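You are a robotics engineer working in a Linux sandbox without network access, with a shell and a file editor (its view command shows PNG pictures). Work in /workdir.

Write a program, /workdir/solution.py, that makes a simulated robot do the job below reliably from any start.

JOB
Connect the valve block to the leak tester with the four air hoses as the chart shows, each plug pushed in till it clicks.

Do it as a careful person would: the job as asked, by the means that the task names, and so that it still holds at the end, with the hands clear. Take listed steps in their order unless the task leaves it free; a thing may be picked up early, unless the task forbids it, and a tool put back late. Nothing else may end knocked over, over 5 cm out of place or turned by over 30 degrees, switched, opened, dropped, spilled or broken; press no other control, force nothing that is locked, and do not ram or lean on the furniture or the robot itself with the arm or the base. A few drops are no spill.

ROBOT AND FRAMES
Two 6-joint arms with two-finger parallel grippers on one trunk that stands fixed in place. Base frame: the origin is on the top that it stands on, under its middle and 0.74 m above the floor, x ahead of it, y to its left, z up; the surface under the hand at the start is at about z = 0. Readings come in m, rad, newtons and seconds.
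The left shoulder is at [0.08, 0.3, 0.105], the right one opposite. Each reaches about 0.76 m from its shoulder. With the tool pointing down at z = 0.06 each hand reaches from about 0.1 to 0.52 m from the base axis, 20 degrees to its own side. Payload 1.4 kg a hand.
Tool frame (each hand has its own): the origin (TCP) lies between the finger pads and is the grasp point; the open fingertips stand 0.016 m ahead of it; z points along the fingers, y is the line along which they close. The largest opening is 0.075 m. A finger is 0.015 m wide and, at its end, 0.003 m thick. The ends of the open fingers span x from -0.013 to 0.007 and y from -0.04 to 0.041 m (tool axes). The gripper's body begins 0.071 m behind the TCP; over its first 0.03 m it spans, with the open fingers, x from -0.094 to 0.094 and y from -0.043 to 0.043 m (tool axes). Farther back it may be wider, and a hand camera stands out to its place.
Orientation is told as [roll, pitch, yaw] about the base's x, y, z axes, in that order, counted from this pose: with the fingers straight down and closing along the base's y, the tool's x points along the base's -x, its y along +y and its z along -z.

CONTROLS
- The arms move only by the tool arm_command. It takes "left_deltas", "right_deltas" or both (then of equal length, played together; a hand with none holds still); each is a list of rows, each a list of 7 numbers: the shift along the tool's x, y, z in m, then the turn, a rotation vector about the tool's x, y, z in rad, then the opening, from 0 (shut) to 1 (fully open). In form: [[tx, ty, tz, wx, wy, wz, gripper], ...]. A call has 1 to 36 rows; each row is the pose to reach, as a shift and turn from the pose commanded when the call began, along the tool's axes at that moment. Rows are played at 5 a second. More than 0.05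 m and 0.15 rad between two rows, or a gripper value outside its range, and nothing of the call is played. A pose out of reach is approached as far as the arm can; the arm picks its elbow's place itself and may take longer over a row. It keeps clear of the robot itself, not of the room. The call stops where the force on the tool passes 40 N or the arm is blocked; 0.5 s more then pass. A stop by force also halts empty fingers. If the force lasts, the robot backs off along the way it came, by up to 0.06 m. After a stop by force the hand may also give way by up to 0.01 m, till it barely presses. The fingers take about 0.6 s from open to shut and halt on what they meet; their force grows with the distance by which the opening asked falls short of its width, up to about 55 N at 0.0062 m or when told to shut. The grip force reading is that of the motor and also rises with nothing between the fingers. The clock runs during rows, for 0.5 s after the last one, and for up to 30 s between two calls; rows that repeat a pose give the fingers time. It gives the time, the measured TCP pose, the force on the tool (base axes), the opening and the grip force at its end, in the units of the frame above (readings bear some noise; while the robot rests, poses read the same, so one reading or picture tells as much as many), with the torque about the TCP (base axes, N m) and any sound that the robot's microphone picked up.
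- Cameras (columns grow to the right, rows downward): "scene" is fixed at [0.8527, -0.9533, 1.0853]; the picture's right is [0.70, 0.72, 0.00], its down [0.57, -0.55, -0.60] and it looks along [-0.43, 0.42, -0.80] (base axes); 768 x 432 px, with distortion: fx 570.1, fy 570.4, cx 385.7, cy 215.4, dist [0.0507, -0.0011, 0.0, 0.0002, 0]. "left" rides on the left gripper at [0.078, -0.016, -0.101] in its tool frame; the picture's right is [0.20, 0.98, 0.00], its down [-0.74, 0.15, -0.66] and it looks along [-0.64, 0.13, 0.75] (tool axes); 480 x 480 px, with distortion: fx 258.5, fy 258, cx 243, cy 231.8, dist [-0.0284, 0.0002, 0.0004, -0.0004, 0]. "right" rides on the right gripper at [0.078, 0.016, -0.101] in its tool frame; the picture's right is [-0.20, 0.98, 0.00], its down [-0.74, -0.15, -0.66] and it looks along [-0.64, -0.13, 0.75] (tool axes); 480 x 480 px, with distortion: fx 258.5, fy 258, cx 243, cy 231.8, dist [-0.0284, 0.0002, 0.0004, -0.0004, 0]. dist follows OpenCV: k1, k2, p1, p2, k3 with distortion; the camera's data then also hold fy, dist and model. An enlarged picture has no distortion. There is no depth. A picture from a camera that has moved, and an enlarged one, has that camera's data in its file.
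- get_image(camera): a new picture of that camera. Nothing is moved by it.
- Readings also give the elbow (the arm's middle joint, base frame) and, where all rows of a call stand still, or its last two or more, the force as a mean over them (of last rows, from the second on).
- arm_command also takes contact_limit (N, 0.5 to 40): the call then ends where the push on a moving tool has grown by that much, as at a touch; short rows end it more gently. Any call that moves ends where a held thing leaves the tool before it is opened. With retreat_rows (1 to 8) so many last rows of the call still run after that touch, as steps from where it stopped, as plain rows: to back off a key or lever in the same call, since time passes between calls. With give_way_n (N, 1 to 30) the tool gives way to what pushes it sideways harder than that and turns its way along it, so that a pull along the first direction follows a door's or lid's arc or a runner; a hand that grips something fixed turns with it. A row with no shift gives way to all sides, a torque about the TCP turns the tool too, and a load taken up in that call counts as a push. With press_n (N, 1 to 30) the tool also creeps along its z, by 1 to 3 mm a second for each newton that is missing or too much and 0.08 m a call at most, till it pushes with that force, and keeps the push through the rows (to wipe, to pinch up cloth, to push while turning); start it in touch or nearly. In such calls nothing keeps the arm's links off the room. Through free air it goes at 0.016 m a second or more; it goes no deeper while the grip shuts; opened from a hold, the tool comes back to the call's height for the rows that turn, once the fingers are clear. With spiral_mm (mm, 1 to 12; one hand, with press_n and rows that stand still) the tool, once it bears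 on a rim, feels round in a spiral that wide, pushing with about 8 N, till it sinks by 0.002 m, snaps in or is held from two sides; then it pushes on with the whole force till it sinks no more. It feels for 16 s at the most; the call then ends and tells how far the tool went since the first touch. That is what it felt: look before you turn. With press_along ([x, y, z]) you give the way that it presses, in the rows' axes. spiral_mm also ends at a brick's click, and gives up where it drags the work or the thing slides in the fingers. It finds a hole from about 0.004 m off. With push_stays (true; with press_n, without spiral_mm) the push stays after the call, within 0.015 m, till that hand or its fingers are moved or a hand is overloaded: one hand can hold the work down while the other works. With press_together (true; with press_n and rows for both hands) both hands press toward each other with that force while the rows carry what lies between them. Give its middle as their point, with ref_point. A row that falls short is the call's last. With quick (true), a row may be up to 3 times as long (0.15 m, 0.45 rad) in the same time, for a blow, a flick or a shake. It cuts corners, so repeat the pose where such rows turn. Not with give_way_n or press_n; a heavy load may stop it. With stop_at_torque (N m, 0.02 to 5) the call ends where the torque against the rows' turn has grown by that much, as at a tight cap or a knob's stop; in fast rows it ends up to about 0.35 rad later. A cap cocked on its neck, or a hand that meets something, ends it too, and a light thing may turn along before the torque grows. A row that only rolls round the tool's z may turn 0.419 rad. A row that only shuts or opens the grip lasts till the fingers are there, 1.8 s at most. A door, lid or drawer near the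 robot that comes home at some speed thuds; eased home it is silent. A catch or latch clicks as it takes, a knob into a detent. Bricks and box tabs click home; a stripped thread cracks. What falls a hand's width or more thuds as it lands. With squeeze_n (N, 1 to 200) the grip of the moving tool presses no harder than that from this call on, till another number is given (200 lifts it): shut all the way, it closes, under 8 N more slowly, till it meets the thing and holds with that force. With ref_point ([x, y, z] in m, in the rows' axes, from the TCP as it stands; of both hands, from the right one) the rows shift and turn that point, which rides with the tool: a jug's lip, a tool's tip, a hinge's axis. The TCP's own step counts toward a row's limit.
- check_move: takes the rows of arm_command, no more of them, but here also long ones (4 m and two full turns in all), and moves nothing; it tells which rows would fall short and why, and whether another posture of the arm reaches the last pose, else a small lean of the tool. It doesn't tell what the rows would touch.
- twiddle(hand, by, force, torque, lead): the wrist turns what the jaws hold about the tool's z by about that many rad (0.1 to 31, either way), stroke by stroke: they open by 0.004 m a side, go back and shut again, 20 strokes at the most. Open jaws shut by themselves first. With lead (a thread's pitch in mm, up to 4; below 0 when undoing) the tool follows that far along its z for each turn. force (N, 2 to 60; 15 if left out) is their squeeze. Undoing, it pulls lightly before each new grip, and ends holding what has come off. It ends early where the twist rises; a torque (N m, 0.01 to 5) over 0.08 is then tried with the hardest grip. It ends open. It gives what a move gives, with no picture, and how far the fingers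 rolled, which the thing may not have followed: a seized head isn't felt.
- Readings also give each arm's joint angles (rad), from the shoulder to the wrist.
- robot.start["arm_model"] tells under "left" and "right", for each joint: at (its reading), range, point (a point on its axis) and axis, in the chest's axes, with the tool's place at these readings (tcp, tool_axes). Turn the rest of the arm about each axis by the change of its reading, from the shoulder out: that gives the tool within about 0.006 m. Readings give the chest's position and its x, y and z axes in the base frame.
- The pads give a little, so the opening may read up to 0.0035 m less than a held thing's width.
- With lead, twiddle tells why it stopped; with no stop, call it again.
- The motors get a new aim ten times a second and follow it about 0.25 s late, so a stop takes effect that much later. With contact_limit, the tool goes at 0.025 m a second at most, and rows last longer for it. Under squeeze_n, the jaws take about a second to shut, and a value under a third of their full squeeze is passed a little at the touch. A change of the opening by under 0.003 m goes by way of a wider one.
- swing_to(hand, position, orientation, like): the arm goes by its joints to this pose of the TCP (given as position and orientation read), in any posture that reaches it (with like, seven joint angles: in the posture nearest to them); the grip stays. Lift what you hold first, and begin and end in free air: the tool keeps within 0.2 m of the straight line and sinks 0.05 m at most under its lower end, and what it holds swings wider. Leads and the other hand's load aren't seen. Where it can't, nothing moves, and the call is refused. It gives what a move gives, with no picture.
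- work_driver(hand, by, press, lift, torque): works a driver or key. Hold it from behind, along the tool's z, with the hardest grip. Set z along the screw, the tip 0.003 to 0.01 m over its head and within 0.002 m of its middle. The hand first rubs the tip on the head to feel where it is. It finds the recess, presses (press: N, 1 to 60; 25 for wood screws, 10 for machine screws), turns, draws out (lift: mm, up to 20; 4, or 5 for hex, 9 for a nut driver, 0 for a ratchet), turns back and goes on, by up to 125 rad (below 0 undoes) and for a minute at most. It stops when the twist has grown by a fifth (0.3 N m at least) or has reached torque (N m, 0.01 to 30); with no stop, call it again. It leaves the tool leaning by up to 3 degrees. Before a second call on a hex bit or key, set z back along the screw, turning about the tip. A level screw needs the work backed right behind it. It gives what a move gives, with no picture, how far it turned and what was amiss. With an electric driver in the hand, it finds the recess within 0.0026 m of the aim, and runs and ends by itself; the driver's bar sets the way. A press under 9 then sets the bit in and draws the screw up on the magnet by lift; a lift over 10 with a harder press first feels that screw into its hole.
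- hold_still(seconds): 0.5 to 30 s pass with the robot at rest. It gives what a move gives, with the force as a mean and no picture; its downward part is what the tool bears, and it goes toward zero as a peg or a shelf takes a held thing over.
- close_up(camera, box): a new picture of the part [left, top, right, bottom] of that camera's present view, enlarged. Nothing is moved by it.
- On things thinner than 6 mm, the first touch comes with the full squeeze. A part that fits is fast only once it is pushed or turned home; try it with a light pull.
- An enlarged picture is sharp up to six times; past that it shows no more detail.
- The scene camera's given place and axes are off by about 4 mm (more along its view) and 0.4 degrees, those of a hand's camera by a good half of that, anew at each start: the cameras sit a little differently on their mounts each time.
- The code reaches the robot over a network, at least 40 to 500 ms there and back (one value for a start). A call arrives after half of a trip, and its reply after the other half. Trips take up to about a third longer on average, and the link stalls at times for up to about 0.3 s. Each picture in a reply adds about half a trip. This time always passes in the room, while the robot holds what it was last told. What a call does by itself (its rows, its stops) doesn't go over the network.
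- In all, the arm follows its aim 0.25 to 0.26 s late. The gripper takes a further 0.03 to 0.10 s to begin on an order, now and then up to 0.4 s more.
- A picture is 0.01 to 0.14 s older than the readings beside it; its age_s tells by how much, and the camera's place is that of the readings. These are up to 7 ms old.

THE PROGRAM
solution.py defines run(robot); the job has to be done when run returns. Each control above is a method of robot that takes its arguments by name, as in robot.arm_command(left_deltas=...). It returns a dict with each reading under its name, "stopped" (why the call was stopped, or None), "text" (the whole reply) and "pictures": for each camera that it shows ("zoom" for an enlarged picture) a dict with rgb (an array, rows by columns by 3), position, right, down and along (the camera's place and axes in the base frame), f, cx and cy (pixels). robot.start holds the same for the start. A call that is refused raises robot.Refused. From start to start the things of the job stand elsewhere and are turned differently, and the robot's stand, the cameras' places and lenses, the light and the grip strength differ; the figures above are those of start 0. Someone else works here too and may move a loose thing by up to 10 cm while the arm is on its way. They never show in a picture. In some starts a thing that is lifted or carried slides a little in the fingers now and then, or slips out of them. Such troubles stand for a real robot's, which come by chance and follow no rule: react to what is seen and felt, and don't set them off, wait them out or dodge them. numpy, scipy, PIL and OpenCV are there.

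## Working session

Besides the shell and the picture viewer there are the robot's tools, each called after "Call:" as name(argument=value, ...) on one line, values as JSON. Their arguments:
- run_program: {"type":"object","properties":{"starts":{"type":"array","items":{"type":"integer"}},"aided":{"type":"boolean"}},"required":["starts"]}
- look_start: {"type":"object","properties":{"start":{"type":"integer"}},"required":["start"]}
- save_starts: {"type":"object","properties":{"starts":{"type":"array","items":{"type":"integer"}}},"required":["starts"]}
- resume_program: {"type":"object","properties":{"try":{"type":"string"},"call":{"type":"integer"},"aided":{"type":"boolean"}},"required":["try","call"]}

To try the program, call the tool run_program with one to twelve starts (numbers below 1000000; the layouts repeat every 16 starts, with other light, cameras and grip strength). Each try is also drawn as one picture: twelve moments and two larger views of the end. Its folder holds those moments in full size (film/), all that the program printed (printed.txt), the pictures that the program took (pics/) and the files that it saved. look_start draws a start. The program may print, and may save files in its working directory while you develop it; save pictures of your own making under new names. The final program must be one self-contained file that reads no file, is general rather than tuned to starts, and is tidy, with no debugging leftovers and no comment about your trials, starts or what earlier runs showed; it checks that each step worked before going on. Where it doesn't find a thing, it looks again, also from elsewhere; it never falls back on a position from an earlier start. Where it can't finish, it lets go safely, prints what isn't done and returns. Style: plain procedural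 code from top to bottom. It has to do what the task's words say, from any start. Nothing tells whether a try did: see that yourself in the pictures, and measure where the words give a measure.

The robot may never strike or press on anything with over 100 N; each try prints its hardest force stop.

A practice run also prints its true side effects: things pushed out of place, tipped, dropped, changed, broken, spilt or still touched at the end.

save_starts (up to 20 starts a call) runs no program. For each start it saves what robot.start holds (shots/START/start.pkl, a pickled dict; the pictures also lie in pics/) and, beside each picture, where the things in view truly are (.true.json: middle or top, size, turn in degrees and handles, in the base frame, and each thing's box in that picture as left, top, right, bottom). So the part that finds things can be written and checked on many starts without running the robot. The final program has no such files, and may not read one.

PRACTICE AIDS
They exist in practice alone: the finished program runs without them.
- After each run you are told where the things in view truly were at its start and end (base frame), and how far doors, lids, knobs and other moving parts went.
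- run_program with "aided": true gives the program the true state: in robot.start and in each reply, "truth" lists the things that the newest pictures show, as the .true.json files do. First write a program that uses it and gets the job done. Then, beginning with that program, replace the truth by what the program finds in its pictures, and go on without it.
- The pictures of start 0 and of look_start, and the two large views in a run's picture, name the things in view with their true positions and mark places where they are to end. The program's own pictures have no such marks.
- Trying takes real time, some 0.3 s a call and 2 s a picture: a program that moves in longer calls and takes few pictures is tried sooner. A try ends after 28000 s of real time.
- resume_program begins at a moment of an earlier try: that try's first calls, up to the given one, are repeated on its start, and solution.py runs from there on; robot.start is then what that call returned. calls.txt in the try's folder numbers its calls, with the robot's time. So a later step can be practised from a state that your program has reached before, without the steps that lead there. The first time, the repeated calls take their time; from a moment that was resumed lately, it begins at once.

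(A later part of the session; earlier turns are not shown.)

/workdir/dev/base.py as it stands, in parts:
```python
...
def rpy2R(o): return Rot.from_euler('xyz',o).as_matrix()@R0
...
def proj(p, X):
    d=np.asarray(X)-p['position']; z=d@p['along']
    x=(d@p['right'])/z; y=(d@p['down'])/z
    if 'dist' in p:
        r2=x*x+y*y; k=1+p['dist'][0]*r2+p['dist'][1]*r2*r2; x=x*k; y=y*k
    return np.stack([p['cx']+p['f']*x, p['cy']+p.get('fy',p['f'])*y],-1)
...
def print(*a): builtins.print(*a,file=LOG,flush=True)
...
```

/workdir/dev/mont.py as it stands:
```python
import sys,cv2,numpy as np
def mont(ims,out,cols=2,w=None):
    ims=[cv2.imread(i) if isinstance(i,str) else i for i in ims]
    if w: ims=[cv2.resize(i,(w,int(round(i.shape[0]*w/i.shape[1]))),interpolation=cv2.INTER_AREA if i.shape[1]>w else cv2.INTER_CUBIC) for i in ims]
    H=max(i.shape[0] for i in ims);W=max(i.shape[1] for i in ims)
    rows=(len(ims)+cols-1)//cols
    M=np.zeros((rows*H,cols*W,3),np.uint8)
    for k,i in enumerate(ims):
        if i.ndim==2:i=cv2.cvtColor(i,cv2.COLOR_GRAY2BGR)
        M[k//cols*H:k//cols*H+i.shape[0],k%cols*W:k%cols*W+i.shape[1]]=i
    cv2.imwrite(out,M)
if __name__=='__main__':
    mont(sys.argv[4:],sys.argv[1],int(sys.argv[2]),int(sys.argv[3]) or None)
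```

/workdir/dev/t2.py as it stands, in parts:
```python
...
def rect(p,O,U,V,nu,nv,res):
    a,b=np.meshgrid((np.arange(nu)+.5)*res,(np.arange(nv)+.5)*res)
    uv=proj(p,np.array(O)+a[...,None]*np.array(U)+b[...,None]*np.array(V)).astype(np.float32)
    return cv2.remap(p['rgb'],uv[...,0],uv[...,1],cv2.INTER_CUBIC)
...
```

View /workdir/view/a.png

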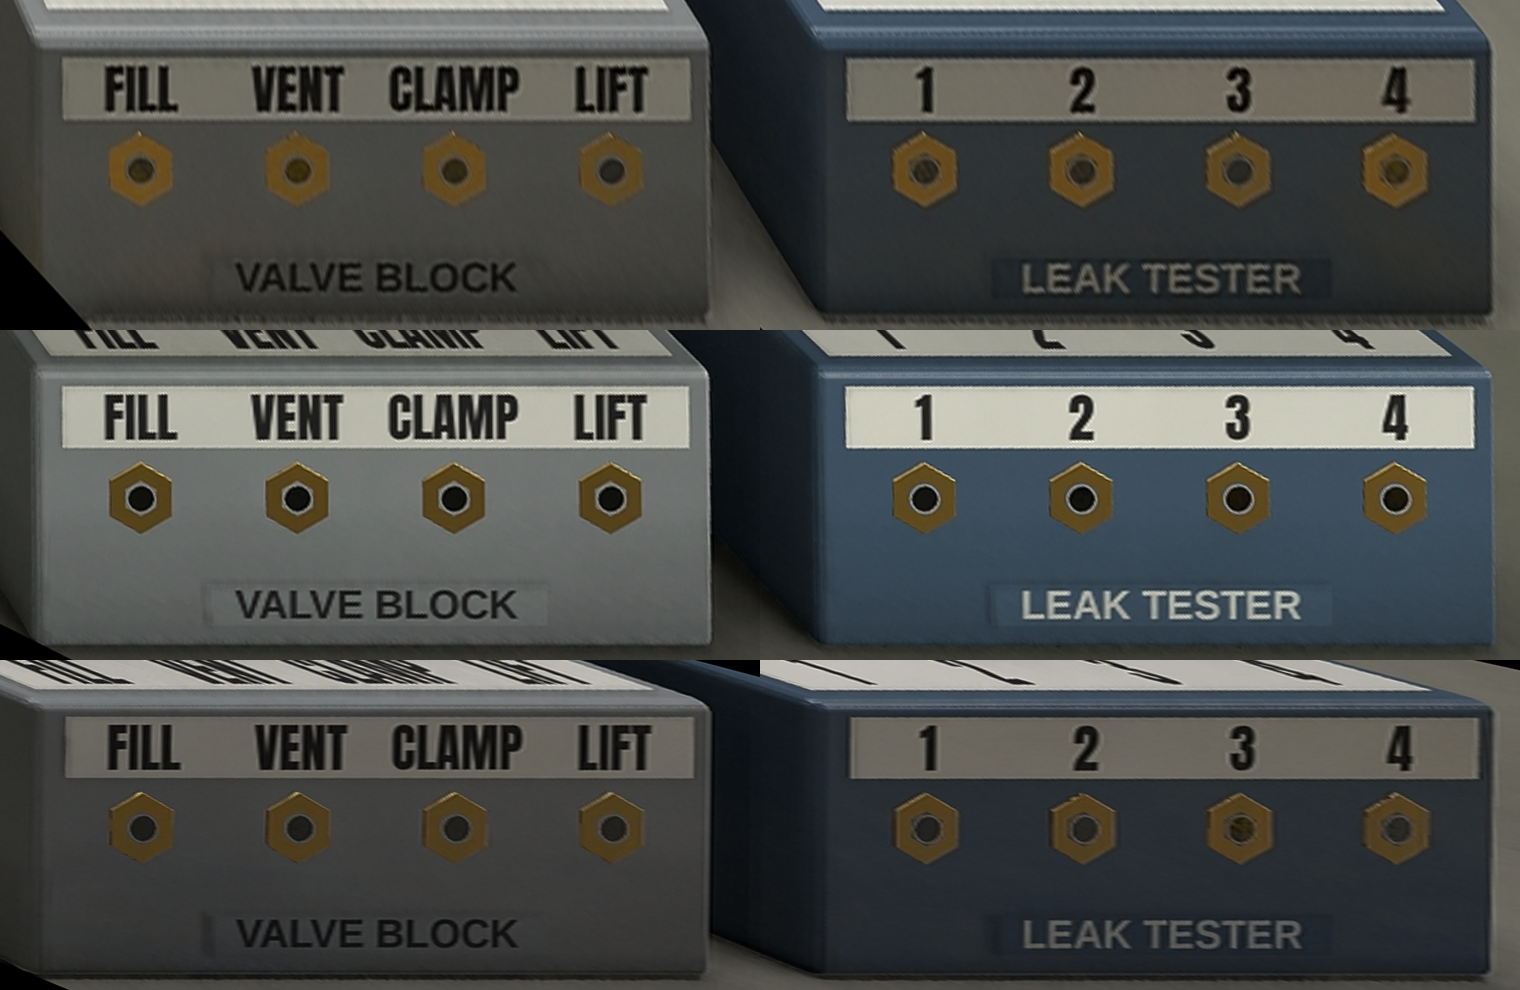

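```bash
cd /workdir; cat > dev/t3.py <<'EOF'
exec(open('/workdir/dev/t2.py').read().split("S=0.047")[0])
views=pickle.load(open('dev/views.pkl','rb'))
ims=[]
for i,box in ((0,(380,10,600,230)),(2,(400,0,620,220))):
    im=views[i]['both']['rgb'][box[1]:box[3],box[0]:box[2],::-1]
    im=cv2.resize(np.clip(im*1.5,0,255).astype(np.uint8),None,fx=3,fy=3,interpolation=cv2.INTER_CUBIC)
    ims.append(im)
mont(ims,'view/a.png',2)
EOF
python3 dev/t3.py
```

```text
(no output)
```

View /workdir/view/a.png

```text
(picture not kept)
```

```bash
cd /workdir; ls runs/006_start6/film; python3 -c "
import cv2,glob
f=sorted(glob.glob('runs/006_start6/film/*'))[-1];im=cv2.imread(f);print(im.shape);cv2.imwrite('view/b.png',cv2.resize(im[0:260,230:560],None,fx=2.5,fy=2.5,interpolation=cv2.INTER_CUBIC))"
```

```text
00_0s.png
01_5s.png
02_11s.png
03_16s.png
04_22s.png
05_28s.png
06_28s.png
07_33s.png
08_39s.png
09_45s.png
10_50s.png
11_50s.png
(400, 640, 3)
```

View /workdir/view/b.png

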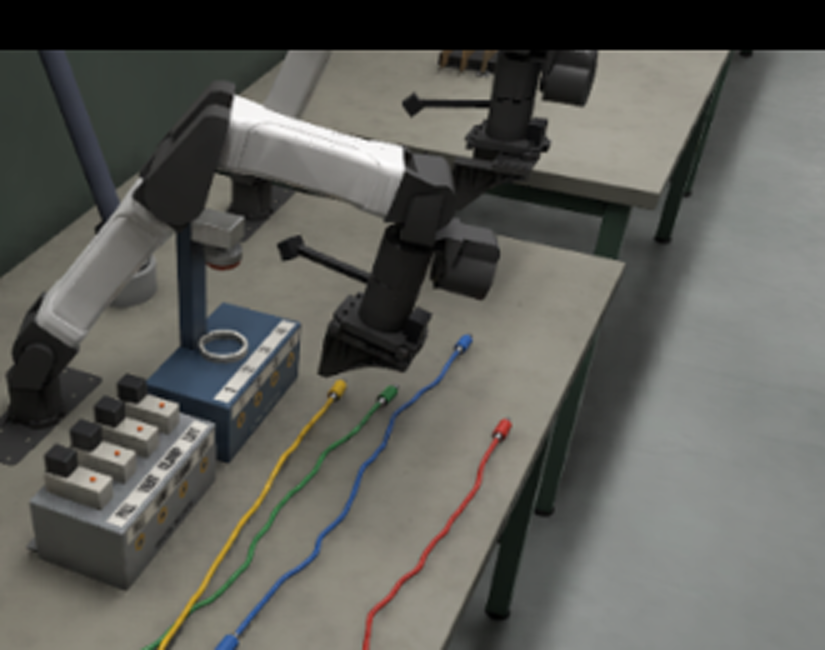

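```bash
cd /workdir; cat > dev/t3.py <<'EOF'
exec(open('/workdir/dev/t2.py').read().split("S=0.047")[0])
views=pickle.load(open('dev/views.pkl','rb'))
def ray(p,uv):
    x=(uv[0]-p['cx'])/p['f'];y=(uv[1]-p['cy'])/p.get('fy',p['f'])
    d=x*p['right']+y*p['down']+p['along'];return d/np.linalg.norm(d)
def tri(obs):
    A=np.zeros((3,3));b=np.zeros(3)
    for p,uv in obs:
        d=ray(p,uv);M=np.eye(3)-np.outer(d,d);A+=M;b+=M@p['position']
    X=np.linalg.solve(A,b);return X,[np.round(np.linalg.norm(proj(p,X)-uv),1) for p,uv in obs]
for name,a,b in (('post top back -y',(190,115),(877,60)),('post top back +y',(260,67),(968,33)),('head top front -y',(341,211),(1029,136)),('head top front +y',(413,161),(1119,103)),('head bottom front -y',(335,263),(1026,206)),('disc bottom centre',(329,285),(1025,258)),('top back +y',(377,322),(1125,445)),('ring top centre',(300,502),(1005,566)),('label back +y',(543,445),(1298,550))):
    X,e=tri([(views[0]['both'],np.array(a)/3+[380,10]-1/3),(views[2]['both'],(np.array(b)-[660,0])/3+[400,0]-1/3)])
    print(name,X.round(4),e)
# top label corners from rectified views
def corners(p,y0,z):
    res=0.0002; O=np.array([0.27,y0-0.11,z])
    im=rect(p,O,[0,1,0],[1,0,0],1100,190,res).astype(np.float32).mean(2)
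    im=cv2.GaussianBlur(im,(0,0),1)
    gy=np.gradient(im,axis=0);gx=np.gradient(im,axis=1)
    def peak(v):
        k=np.argmax(v[1:-1])+1;return k+0.5*(v[k-1]-v[k+1])/(v[k-1]-2*v[k]+v[k+1])
    out=[]
    t=[peak(np.median(gy[:100,a:b],1)) for a,b in((120,300),(800,980))]; bo=[100+peak(-np.median(gy[100:,a:b],1)) for a,b in((120,300),(800,980))]
    r=slice(int(t[0])+15,int(bo[0])-15)
    l=40+peak(gx[r,40:120].mean(0)); rr=980+peak(-gx[r,980:1060].mean(0))
    return [(O+res*np.array([v+.5,u+.5,0])) for u,v in((l,t[0]),(l,bo[0]),(rr,t[1]),(rr,bo[1]))],im
for k,y0 in (('valve',-0.29-2.5*0.047),('tester',-0.29+2.5*0.047)):
    C={i:corners(views[i]['both'],y0,0.08)[0] for i in (0,2,3)}
    for c in range(4):
        X,e=tri([(views[i]['both'],proj(views[i]['both'],C[i][c])) for i in C]);print(k,((X-[0.31,y0,0.04])*1000).round(2),e)
EOF
python3 dev/t3.py
```

```text
post top back -y [ 0.2008 -0.191   0.248 ] [np.float64(0.4), np.float64(0.4)]
post top back +y [ 0.1995 -0.1541  0.2463] [np.float64(0.4), np.float64(0.4)]
head top front -y [ 0.2658 -0.1886  0.2462] [np.float64(0.4), np.float64(0.4)]
head top front +y [ 0.2674 -0.1548  0.2478] [np.float64(0.1), np.float64(0.0)]
head bottom front -y [ 0.2657 -0.1882  0.2235] [np.float64(0.2), np.float64(0.1)]
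disc bottom centre [ 0.2549 -0.1763  0.1989] [np.float64(0.5), np.float64(0.5)]
top back +y [ 0.1996 -0.0716  0.0763] [np.float64(0.2), np.float64(0.1)]
ring top centre [ 0.2497 -0.1717  0.0878] [np.float64(0.2), np.float64(0.2)]
label back +y [ 0.287  -0.0785  0.0782] [np.float64(0.1), np.float64(0.1)]
valve [-23.38 -94.22  38.21] [np.float64(0.3), np.float64(0.1), np.float64(0.3)]
valve [ -5.13 -94.28  38.25] [np.float64(0.2), np.float64(0.1), np.float64(0.1)]
valve [-24.23 100.71  37.33] [np.float64(0.3), np.float64(0.2), np.float64(0.2)]
valve [-13.4   96.68  39.94] [np.float64(9.0), np.float64(4.4), np.float64(7.8)]
tester [-23.51 -94.44  38.12] [np.float64(0.2), np.float64(0.1), np.float64(0.2)]
tester [ -5.18 -94.37  38.04] [np.float64(0.2), np.float64(0.1), np.float64(0.2)]
tester [-23.48  93.82  38.1 ] [np.float64(0.1), np.float64(0.1), np.float64(0.2)]
tester [-5.18 93.94 38.  ] [np.float64(0.1), np.float64(0.1), np.float64(0.2)]
```

```bash
cd /workdir
python3 - <<'EOF'
import cv2,numpy as np,sys
sys.path.insert(0,'dev')
from mont import mont
ims=[]
for n in ('a0','a1'):
    im=cv2.imread(f'runs/005_start0/{n}.png')[150:480]
    im=(255*(im/255.)**0.55).astype(np.uint8)
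    im=cv2.resize(im,None,fx=1.6,fy=1.6,interpolation=cv2.INTER_CUBIC);ims.append(im)
mont(ims,'view/a.png',2)
EOF
```

```text
(no output)
```

View /workdir/view/a.png

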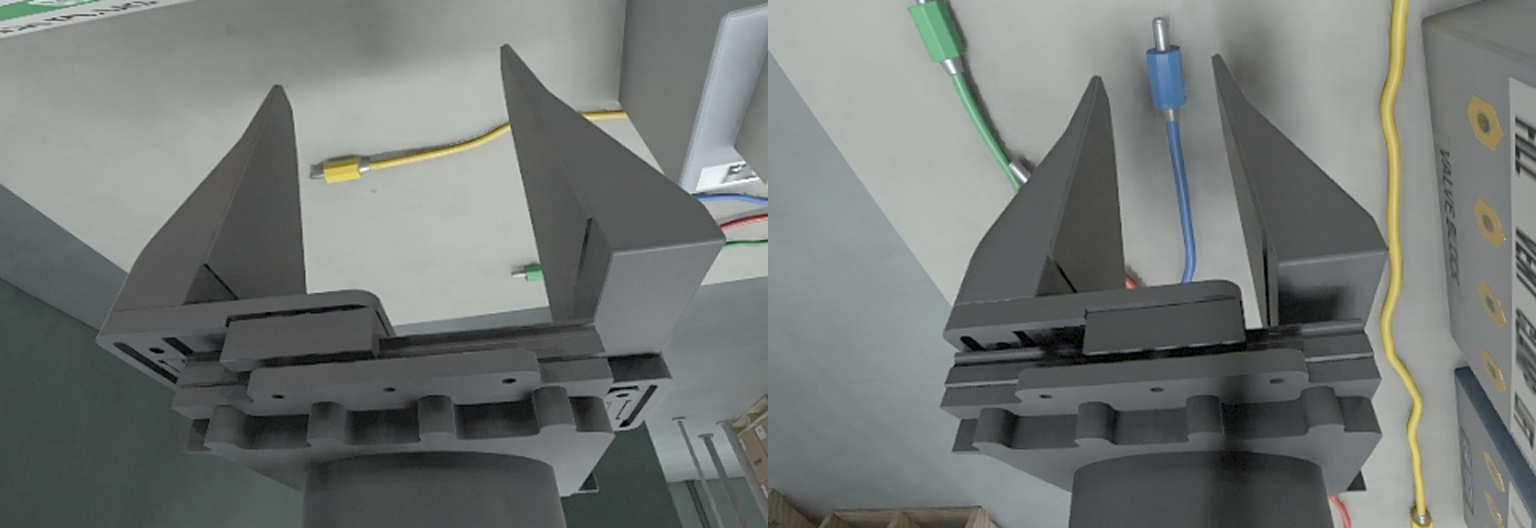

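```bash
cd /workdir; cat > dev/t4.py <<'EOF'
exec(open('/workdir/dev/t2.py').read().split("S=0.047")[0])
d=pickle.load(open('runs/005_start0/a0.pkl','rb'));p=d['pic'];r=d['read']
R=rpy2R(r['right_orientation']);c=R.T@(p['position']-r['right_position']);Rc=R.T@np.array([p['right'],p['down'],p['along']]).T
print(c.round(4),Rc.T.round(3))
def ray(uv):
    x=cv2.undistortPoints(np.array([[uv]],float),np.array([[p['f'],0,p['cx']],[0,p['fy'],p['cy']],[0,0,1]]),p['dist'])[0,0]
    d=Rc@np.r_[x,1];return d/np.linalg.norm(d)
for n,sg,a,b in (('tipL',-1,(278,86),(329,77)),('baseL',-1,(98,338),(177,332)),('kneeL',-1,(148,245),(210,243)),('tipR',1,(503,45),(448,56)),('cornerR',1,(725,238),(618,248)),('kneeR',1,(580,112),(505,128))):
    A=np.zeros((3,3));B=np.zeros(3)
    for uv,o in((a,0.075),(b,0.0382)):
        dd=ray(np.array(uv)/1.6+[0,150]);M=np.eye(3)-np.outer(dd,dd);A+=M;B+=M@(c-[0,sg*o/2,0])
    print(n,(np.linalg.solve(A,B)*1000).round(1))
EOF
python3 dev/t4.py; python3 - <<'EOF'
import cv2,numpy as np
im=cv2.imread('/workdir/runs/003_start1/pics/008_zoom.png')[0:230,250:620]
im=(255*(im/255.)**0.5).astype(np.uint8)
cv2.imwrite('/workdir/view/a.png',cv2.resize(im,None,fx=2,fy=2,interpolation=cv2.INTER_CUBIC))
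EOF
```

```text
[ 0.0786  0.0157 -0.1008] [[-0.204  0.979 -0.001]
 [-0.739 -0.155 -0.655]
 [-0.642 -0.133  0.755]]
tipL [ 6.2 -1.  17.2]
baseL [  5.  -23.8 -65.5]
kneeL [ -1.7 -29.5 -38.6]
tipR [ 4.1  1.5 21. ]
cornerR [  6.   24.3 -58.7]
kneeR [  7.6  11.3 -22.3]
```

View /workdir/view/a.png

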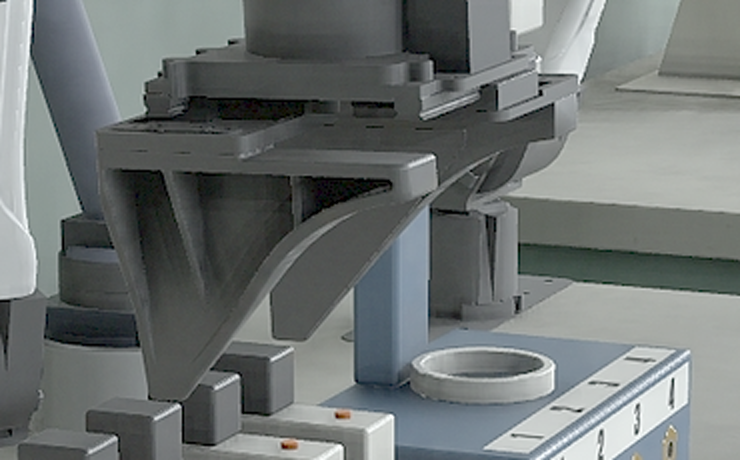

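```bash
cd /workdir
cat > dev/lab.py <<'EOF'
import numpy as np, cv2
from scipy.spatial.transform import Rotation as Rot
def rot(v): return cv2.Rodrigues(np.asarray(v,float))[0]
PITCH=0.047
def cam_of(pic):
    return np.array(pic['position'],float), Rot.from_matrix(np.array([pic['right'],pic['down'],pic['along']]).T).as_matrix()
def project(pic,pts,cam=None):
    c,R=cam or cam_of(pic)
    d=(np.asarray(pts,float)-c)@R
    xy=d[...,:2]/np.maximum(d[...,2:],1e-4)
    if 'dist' in pic:
        k1,k2,p1,p2=pic['dist'][:4]; x,y=xy[...,0],xy[...,1]; r2=np.minimum(x*x+y*y,4); k=1+k1*r2+k2*r2*r2
        xy=np.stack([x*k+2*p1*x*y+p2*(r2+2*x*x),y*k+p1*(r2+2*y*y)+2*p2*x*y],-1)
    return xy*[pic['f'],pic.get('fy',pic['f'])]+[pic['cx'],pic['cy']]
def sample(img,uv):
    uv=uv.astype(np.float32)
    return cv2.remap(img,uv[...,0],uv[...,1],cv2.INTER_LINEAR,borderMode=cv2.BORDER_REPLICATE)
def inside(pic,uv,m=2):
    h,w=pic['rgb'].shape[:2]
    return (uv[...,0]>m)&(uv[...,0]<w-1-m)&(uv[...,1]>m)&(uv[...,1]<h-1-m)
LZ=0.0381;LX0=-0.0235;LX1=-0.0052;LY=0.094
def grid(res,ylo=-0.1,yhi=0.1,xlo=-0.027,xhi=-0.002):
    y,x=np.meshgrid(np.arange(ylo+res/2,yhi,res),np.arange(xlo+res/2,xhi,res))
    return np.stack([x,y,0*x+LZ],-1)
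def edge_points(polys,step=0.0006):
    P=[];N=[]
    for q in polys:
        for a,b in zip(q,np.roll(q,-1,0)):
            L=np.linalg.norm(b-a); n=max(1,int(L/step)); t=(b-a)/L
            for s in (np.arange(n)+.5)/n: P.append([*(a+(b-a)*s),LZ]);N.append([t[1],-t[0],0])
    return np.array(P),np.array(N)
def refine(pic,cam,P,N,reaches=(6,4,3,2,2)):
    g=cv2.GaussianBlur(pic['rgb'].astype(np.float32).mean(2),(0,0),0.7)
    c,R=cam
    for reach in reaches:
        uv=project(pic,P,(c,R)); T=project(pic,P+1e-4*np.cross([0,0,1],N),(c,R))-uv
        n=np.stack([T[:,1],-T[:,0]],-1); n/=np.linalg.norm(n,axis=1)[:,None]
        n*=np.sign(((project(pic,P+1e-4*N,(c,R))-uv)*n).sum(1))[:,None]
        ok=inside(pic,uv,reach+2)
        s=np.arange(-reach-1,reach+1.01,0.5)
        prof=sample(g,uv[ok,None]+s[None,:,None]*n[ok,None])
        d=prof[:,2:]-prof[:,:-2]; k=np.argmax(d[:,1:-1],1)+1; i=np.arange(len(k))
        a,b,e=d[i,k-1],d[i,k],d[i,k+1]
        off=s[1:-1][k]+0.25*np.clip((a-e)/np.minimum(a-2*b+e,-1e-6),-1,1)
        good=(b>0.35*np.median(b))&(b>=a)&(b>=e)
        X=P[ok]; mid=X.mean(0); J=[]
        for v in np.eye(3): J.append(((project(pic,X+1e-5*v,(c,R))-uv[ok])*n[ok]).sum(1)/1e-5)
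        for v in np.eye(3): J.append(((project(pic,X+1e-4*np.cross(v,X-mid),(c,R))-uv[ok])*n[ok]).sum(1)/1e-4)
        J=np.array(J+[np.ones(len(X))]).T; w=good*1.0
        for _ in range(5):
            x=np.linalg.solve((J.T*w)@J+np.diag([1e3]*3+[50]*3+[1]),(J.T*w)@off); r=off-J@x
            w=good/(1+(r/(0.15*reach))**2)
        Q=rot(x[3:6]).T; c=mid+Q@(c-mid-x[:3]); R=Q@R
    return (c,R),np.mean(good&(np.abs(r)<0.7)),np.median(np.abs(r)),x[6]
def coarse(pic,cam,polys,y0):
    res=0.0005; g=pic['rgb'].astype(np.float32).mean(2); c,R=cam
    T=np.zeros(grid(res/4).shape[:2],np.uint8)
    cv2.fillPoly(T,[np.round(((q[:,::-1]-[-0.1,-0.027])/(res/4)-.5)*16).astype(np.int32) for q in polys],255,shift=4)
    T=cv2.GaussianBlur(cv2.resize(T,None,fx=.25,fy=.25,interpolation=cv2.INTER_AREA).astype(np.float32),(0,0),1.5)
    lo,hi=max(-0.1,y0-0.055),min(0.1,y0+0.055); i0,i1=int(round((lo+.1)/res)),int(round((hi+.1)/res)); T=T[:,i0:i1]; lo=i0*res-.1; hi=i1*res-.1
    G=grid(res,lo-0.021,hi+0.021,-0.027-0.025,-0.002+0.025); best=(-1,)
    mid=np.array([-0.014,y0,LZ])
    for dz in (-0.016,-0.008,0,0.008,0.016):
        for yaw in (-0.1,-0.05,0,0.05,0.1):
            Q=rot([0,0,yaw]); cc=mid+Q@(c-mid)+[0,0,dz]
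            I=cv2.GaussianBlur(sample(g,project(pic,G,(cc,Q@R))),(0,0),1.5)
            _,s,_,(u,v)=cv2.minMaxLoc(cv2.matchTemplate(I,T,cv2.TM_CCOEFF_NORMED))
            if s>best[0]: best=(s,(cc-[v*res-0.025,u*res-0.021,0],Q@R))
    return best
def polys_from(T,res,eps):
    cs,h=cv2.findContours((T>0.5).astype(np.uint8),cv2.RETR_TREE,cv2.CHAIN_APPROX_NONE)
    out=[]
    for c,hh in zip(cs,h[0]):
        if hh[3]<0 or cv2.contourArea(c)*res*res<0.5e-6: continue
        q=cv2.approxPolyDP(c,eps/res,True)[:,0].astype(float)
        out.append(((q+.5)*res+[-0.1,-0.027])[:,::-1])
    return out
def orient(polys):
    # normals (t_y,-t_x) point to the bright side
    res=5e-5;T=np.zeros(grid(res).shape[:2],np.uint8)
    px=lambda q:(q[...,::-1]-[-0.1,-0.027])/res-.5
    cv2.fillPoly(T,[np.round(px(q)).astype(np.int32) for q in polys],255)
    out=[]
    for q in polys:
        P,N=edge_points([q]); v=sample(T,px(P[:,:2]+2e-4*N[:,:2])[None]).mean()
        out.append(q if v>128 else q[::-1])
    return out
RECT=np.array([[LX0,-LY],[LX1,-LY],[LX1,LY],[LX0,LY]])
EOF
cat > dev/t5.py <<'EOF'
import sys,pickle,glob,time;sys.path.insert(0,'/workdir/dev')
from lab import *
from mont import mont
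views=pickle.load(open('dev/views.pkl','rb'))
res=5e-5;G=grid(res)
def flat(pic,cam):
    uv=project(pic,G,cam).astype(np.float32); I=cv2.remap(pic['rgb'].astype(np.float32).mean(2),uv[...,0],uv[...,1],cv2.INTER_CUBIC)
    ok=inside(pic,uv,3)
    W=cv2.blur(np.percentile(I[90:120],60,axis=0)[None],(201,1))
    return np.clip((I/W-0.22)/0.78,0,1.1),ok
pics=[pickle.load(open(f,'rb'))['pic'] for f in sorted(glob.glob('runs/006_start6/[pq]*.pkl'))]
out={};ims=[]
for unit,yc in (('valve',-0.29-2.5*PITCH),('tester',-0.29+2.5*PITCH)):
    O=np.array([0.31,yc,0.04]); p=views[0][unit]; c,R=cam_of(p)
    T,_=flat(p,(c-O,R)); polys=orient([RECT]+polys_from(T,res,1e-4))
    for it in range(3):
        P,N=edge_points(polys); acc=np.zeros(G.shape[:2]);wt=acc+1e-6; cams=[]
        for k,pic in enumerate(pics):
            c,R=cam_of(pic); c=c-O-[0,0,0.0035]
            if abs(c[1])>0.125 or k==len(pics)-1: continue
            t=time.time();s,cam=coarse(pic,(c,R),polys,np.clip(c[1]-0.015,-0.08,0.08))
            cam,fr,med,dil=refine(pic,cam,P,N,(8,6,4,3,2,2))
            if it==2: print(unit,k,'%.2f %.2f %.2f %.2f'%(s,fr,med,dil),((cam[0]-c)*1000).round(1),np.degrees(Rot.from_matrix(cam[1]@R.T).as_rotvec()).round(2),'%.2fs'%(time.time()-t))
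            if fr>0.6:
                I,ok=flat(pic,cam); w=ok*np.exp(-((G[...,1]-cam[0][1]+0.01)/0.04)**2); acc+=I*w;wt+=w
        T=acc/wt; polys=orient([RECT]+polys_from(T,res,0.7e-4))
    out[unit]=polys; ims.append(cv2.resize((np.clip(T,0,1)*255).astype(np.uint8),None,fx=.35,fy=.35,interpolation=cv2.INTER_AREA)); print(len(polys),sum(map(len,polys)))
    np.save(f'dev/T_{unit}.npy',T.astype(np.float32))
pickle.dump(out,open('dev/polys.pkl','wb'));mont(ims,'view/a.png',1)
EOF
python3 dev/t5.py
```

```text
valve 0 0.50 0.50 0.62 -0.37 [  1.6  -9.9 -20.2] [-1.05  5.81  3.46] 0.20s
valve 1 0.56 0.47 0.68 -0.20 [  2.9  -6.1 -20. ] [-1.08  5.91  3.69] 0.20s
valve 2 0.63 0.53 0.57 -0.12 [  6.   -3.4 -20. ] [-0.59  7.27  3.58] 0.18s
valve 3 0.63 0.50 0.64 -0.13 [  4.1  -6.7 -19.9] [-0.78  6.7   3.45] 0.19s
valve 4 0.58 0.43 0.73 0.10 [  4.1  -6.8 -20.7] [-1.48  6.93  3.55] 0.20s
valve 5 0.61 0.44 0.77 0.06 [  3.8  -6.2 -19.9] [-1.13  6.32  3.48] 0.19s
valve 6 0.61 0.42 0.72 0.05 [  3.1  -5.6 -17.8] [-0.86  6.21  3.49] 0.19s
valve 7 0.60 0.43 0.72 0.02 [  1.9  -6.2 -18.4] [-1.33  5.53  3.61] 0.18s
valve 8 0.66 0.50 0.60 0.18 [  5.1  -6.9 -17.7] [-0.89  7.11  3.57] 0.27s
valve 9 0.67 0.53 0.55 -0.09 [  4.6  -7.  -18.6] [-0.6   7.27  3.51] 0.37s
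valve 10 0.57 0.50 0.56 -0.51 [  0.9  -6.4 -19.3] [-1.05  5.23  3.49] 0.38s
valve 11 0.60 0.47 0.68 -0.29 [  1.4  -6.2 -18.8] [-1.13  5.26  3.54] 0.29s
valve 12 0.65 0.56 0.46 -0.00 [  6.8  -7.  -21.2] [-0.59  7.8   3.58] 0.21s
valve 13 0.67 0.54 0.56 -0.14 [  4.6  -7.  -19.9] [-0.63  7.17  3.51] 0.20s
valve 14 0.54 0.52 0.54 -0.65 [ -2.   -5.7 -17.1] [-1.66  3.24  3.46] 0.21s
valve 15 0.58 0.44 0.70 -0.30 [  0.8  -6.  -18.2] [-1.26  4.77  3.59] 0.27s
valve 16 0.58 0.47 0.65 -0.35 [  4.4   2.6 -18.5] [-0.09  6.21  3.25] 0.27s
valve 17 0.46 0.32 1.28 -0.10 [  8.6 -18.1  -5. ] [4.78 6.68 2.22] 0.22s
valve 18 0.53 0.30 1.17 -0.16 [  2.4 -20.9   7.5] [ 0.61 16.07  3.67] 0.22s/workdir/dev/t5.py:10: RuntimeWarning: divide by zero encountered in divide
  return np.clip((I/W-0.22)/0.78,0,1.1),ok
/workdir/dev/t5.py:10: RuntimeWarning: invalid value encountered in divide
  return np.clip((I/W-0.22)/0.78,0,1.1),ok
Traceback (most recent call last):
  File "/workdir/dev/t5.py", line 26, in <module>
    T=acc/wt; polys=orient([RECT]+polys_from(T,res,0.7e-4))
                                  ~~~~~~~~~~^^^^^^^^^^^^^^
  File "/workdir/dev/lab.py", line 73, in polys_from
    for c,hh in zip(cs,h[0]):
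                       ~^^^
TypeError: 'NoneType' object is not subscriptable
```

View /workdir/view/a.png

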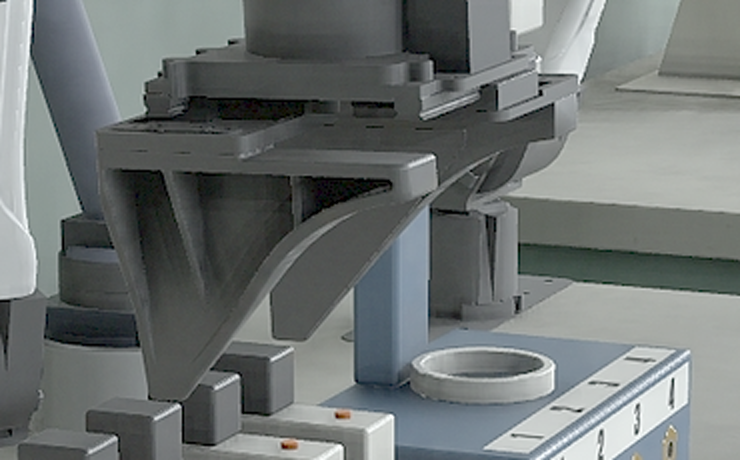

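```bash
cd /workdir; cat > dev/t6.py <<'EOF'
exec(open('/workdir/dev/t5.py').read().split("out={}")[0])
O=np.array([0.31,-0.29-2.5*PITCH,0.04]); p=views[0]['valve']; c,R=cam_of(p)
T,_=flat(p,(c-O,R)); polys=orient([RECT]+polys_from(T,res,1e-4)); P,N=edge_points(polys)
pic=pics[2];c,R=cam_of(pic); c=c-O-[0,0,0.0035]
s,cam=coarse(pic,(c,R),polys,np.clip(c[1]-0.015,-0.08,0.08))
cam,*_=refine(pic,cam,P,N,(8,6,4,3,2,2))
im=cv2.resize(pic['rgb'][:170,:,::-1],None,fx=2.9,fy=2.9,interpolation=cv2.INTER_CUBIC)
for u in project(pic,P,cam): cv2.circle(im,tuple(((u+.5)*2.9).astype(int)),1,(0,0,255),-1)
t=cv2.cvtColor(cv2.resize((np.clip(T,0,1)*255).astype(np.uint8),None,fx=.348,fy=.348,interpolation=cv2.INTER_AREA),cv2.COLOR_GRAY2BGR)
cv2.imwrite('view/a.png',np.vstack([t,im]))
EOF
python3 dev/t6.py
```

```text
(no output)
```

View /workdir/view/a.png

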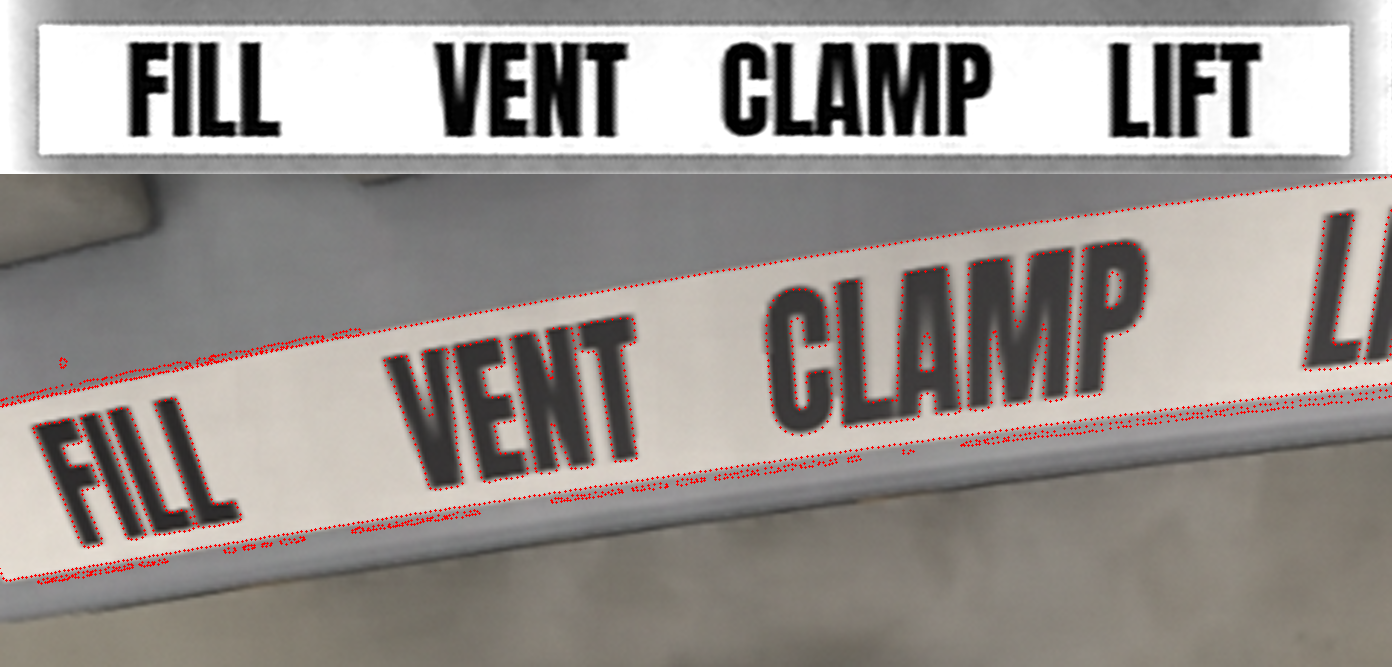

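```bash
cd /workdir; python3 - <<'EOF'
s=open('dev/lab.py').read()
s=s.replace("""    cs,h=cv2.findContours((T>0.5)""","""    G=grid(res);T=np.where((abs(G[...,1])<0.09)&(G[...,0]>LX0+.001)&(G[...,0]<LX1-.001),T,1)
    cs,h=cv2.findContours((T>0.5)""")
open('dev/lab.py','w').write(s)
s=open('dev/t5.py').read()
s=s.replace("axis=0)[None],(201,1))","axis=0)[None],(201,1))+1e-3").replace("fr>0.6","fr>0.55").replace("range(3)","range(4)").replace("it==2","it==3")
open('dev/t5.py','w').write(s)
EOF
python3 dev/t5.py
```

```text
valve 0 0.68 0.92 0.16 0.01 [-0.1  5.9  1.5] [-0.48  0.44  3.3 ] 0.25s
valve 1 0.73 0.92 0.17 0.02 [0.2 8.1 1.3] [-0.46  0.23  3.51] 0.19s
valve 2 0.73 0.93 0.17 -0.00 [0.3 7.7 1.2] [-0.32  0.14  3.47] 0.27s
valve 3 0.74 0.92 0.17 0.01 [-0.4  5.3  1.4] [-0.32  0.24  3.29] 0.29s
valve 4 0.76 0.93 0.19 0.03 [-0.4  5.6  0.2] [-0.68  0.32  3.33] 0.23s
valve 5 0.76 0.92 0.18 0.01 [-0.2  6.   1.1] [-0.32  0.22  3.28] 0.25s
valve 6 0.72 0.95 0.15 0.05 [-0.1  5.9  1.9] [-0.2   0.15  3.27] 0.30s
valve 7 0.74 0.94 0.15 0.06 [-0.1  5.5  0.9] [-0.48  0.37  3.34] 0.24s
valve 8 0.77 0.94 0.19 0.02 [0.4 5.8 0.3] [-0.31  0.53  3.42] 0.29s
valve 9 0.76 0.94 0.16 0.05 [-0.   5.9  0.5] [-0.37  0.29  3.39] 0.29s
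valve 10 0.68 0.93 0.16 0.06 [0.5 5.7 0.8] [-0.49  0.71  3.33] 0.23s
valve 11 0.73 0.93 0.15 0.06 [0.1 5.9 0.8] [-0.48  0.36  3.35] 0.52s
valve 12 0.76 0.93 0.17 -0.04 [0.4 5.9 0.5] [-0.32  0.38  3.46] 0.32s
valve 13 0.75 0.94 0.16 0.02 [-0.2  5.7  1.1] [-0.31  0.36  3.37] 0.50s
valve 14 0.63 0.94 0.16 0.11 [0.6 5.9 1.1] [-0.52  0.83  3.29] 0.25s
valve 15 0.72 0.94 0.16 0.08 [0.2 6.1 0.7] [-0.48  0.39  3.37] 0.48s
valve 16 0.77 0.96 0.16 0.03 [1.4 6.7 1.5] [-0.1   0.78  3.17] 0.41s
valve 17 0.70 0.91 0.21 0.00 [-0.2  6.5  0.9] [-0.53  0.27  3.65] 0.41s
valve 18 0.71 0.92 0.21 -0.02 [ 1.1  7.5 -0.2] [-1.    1.1   3.89] 0.26s
19 410
tester 19 0.95 1.00 0.08 -0.04 [ 0.8  8.1 -1.4] [-1.45  0.75  3.7 ] 0.21s
tester 20 0.94 1.00 0.12 -0.13 [-0.   8.3 -1.6] [-1.76 -0.02  3.54] 0.26s
tester 21 0.93 0.98 0.15 -0.17 [-1.3  8.5 -1.7] [-1.84 -1.29  3.52] 0.47s
6 155
```

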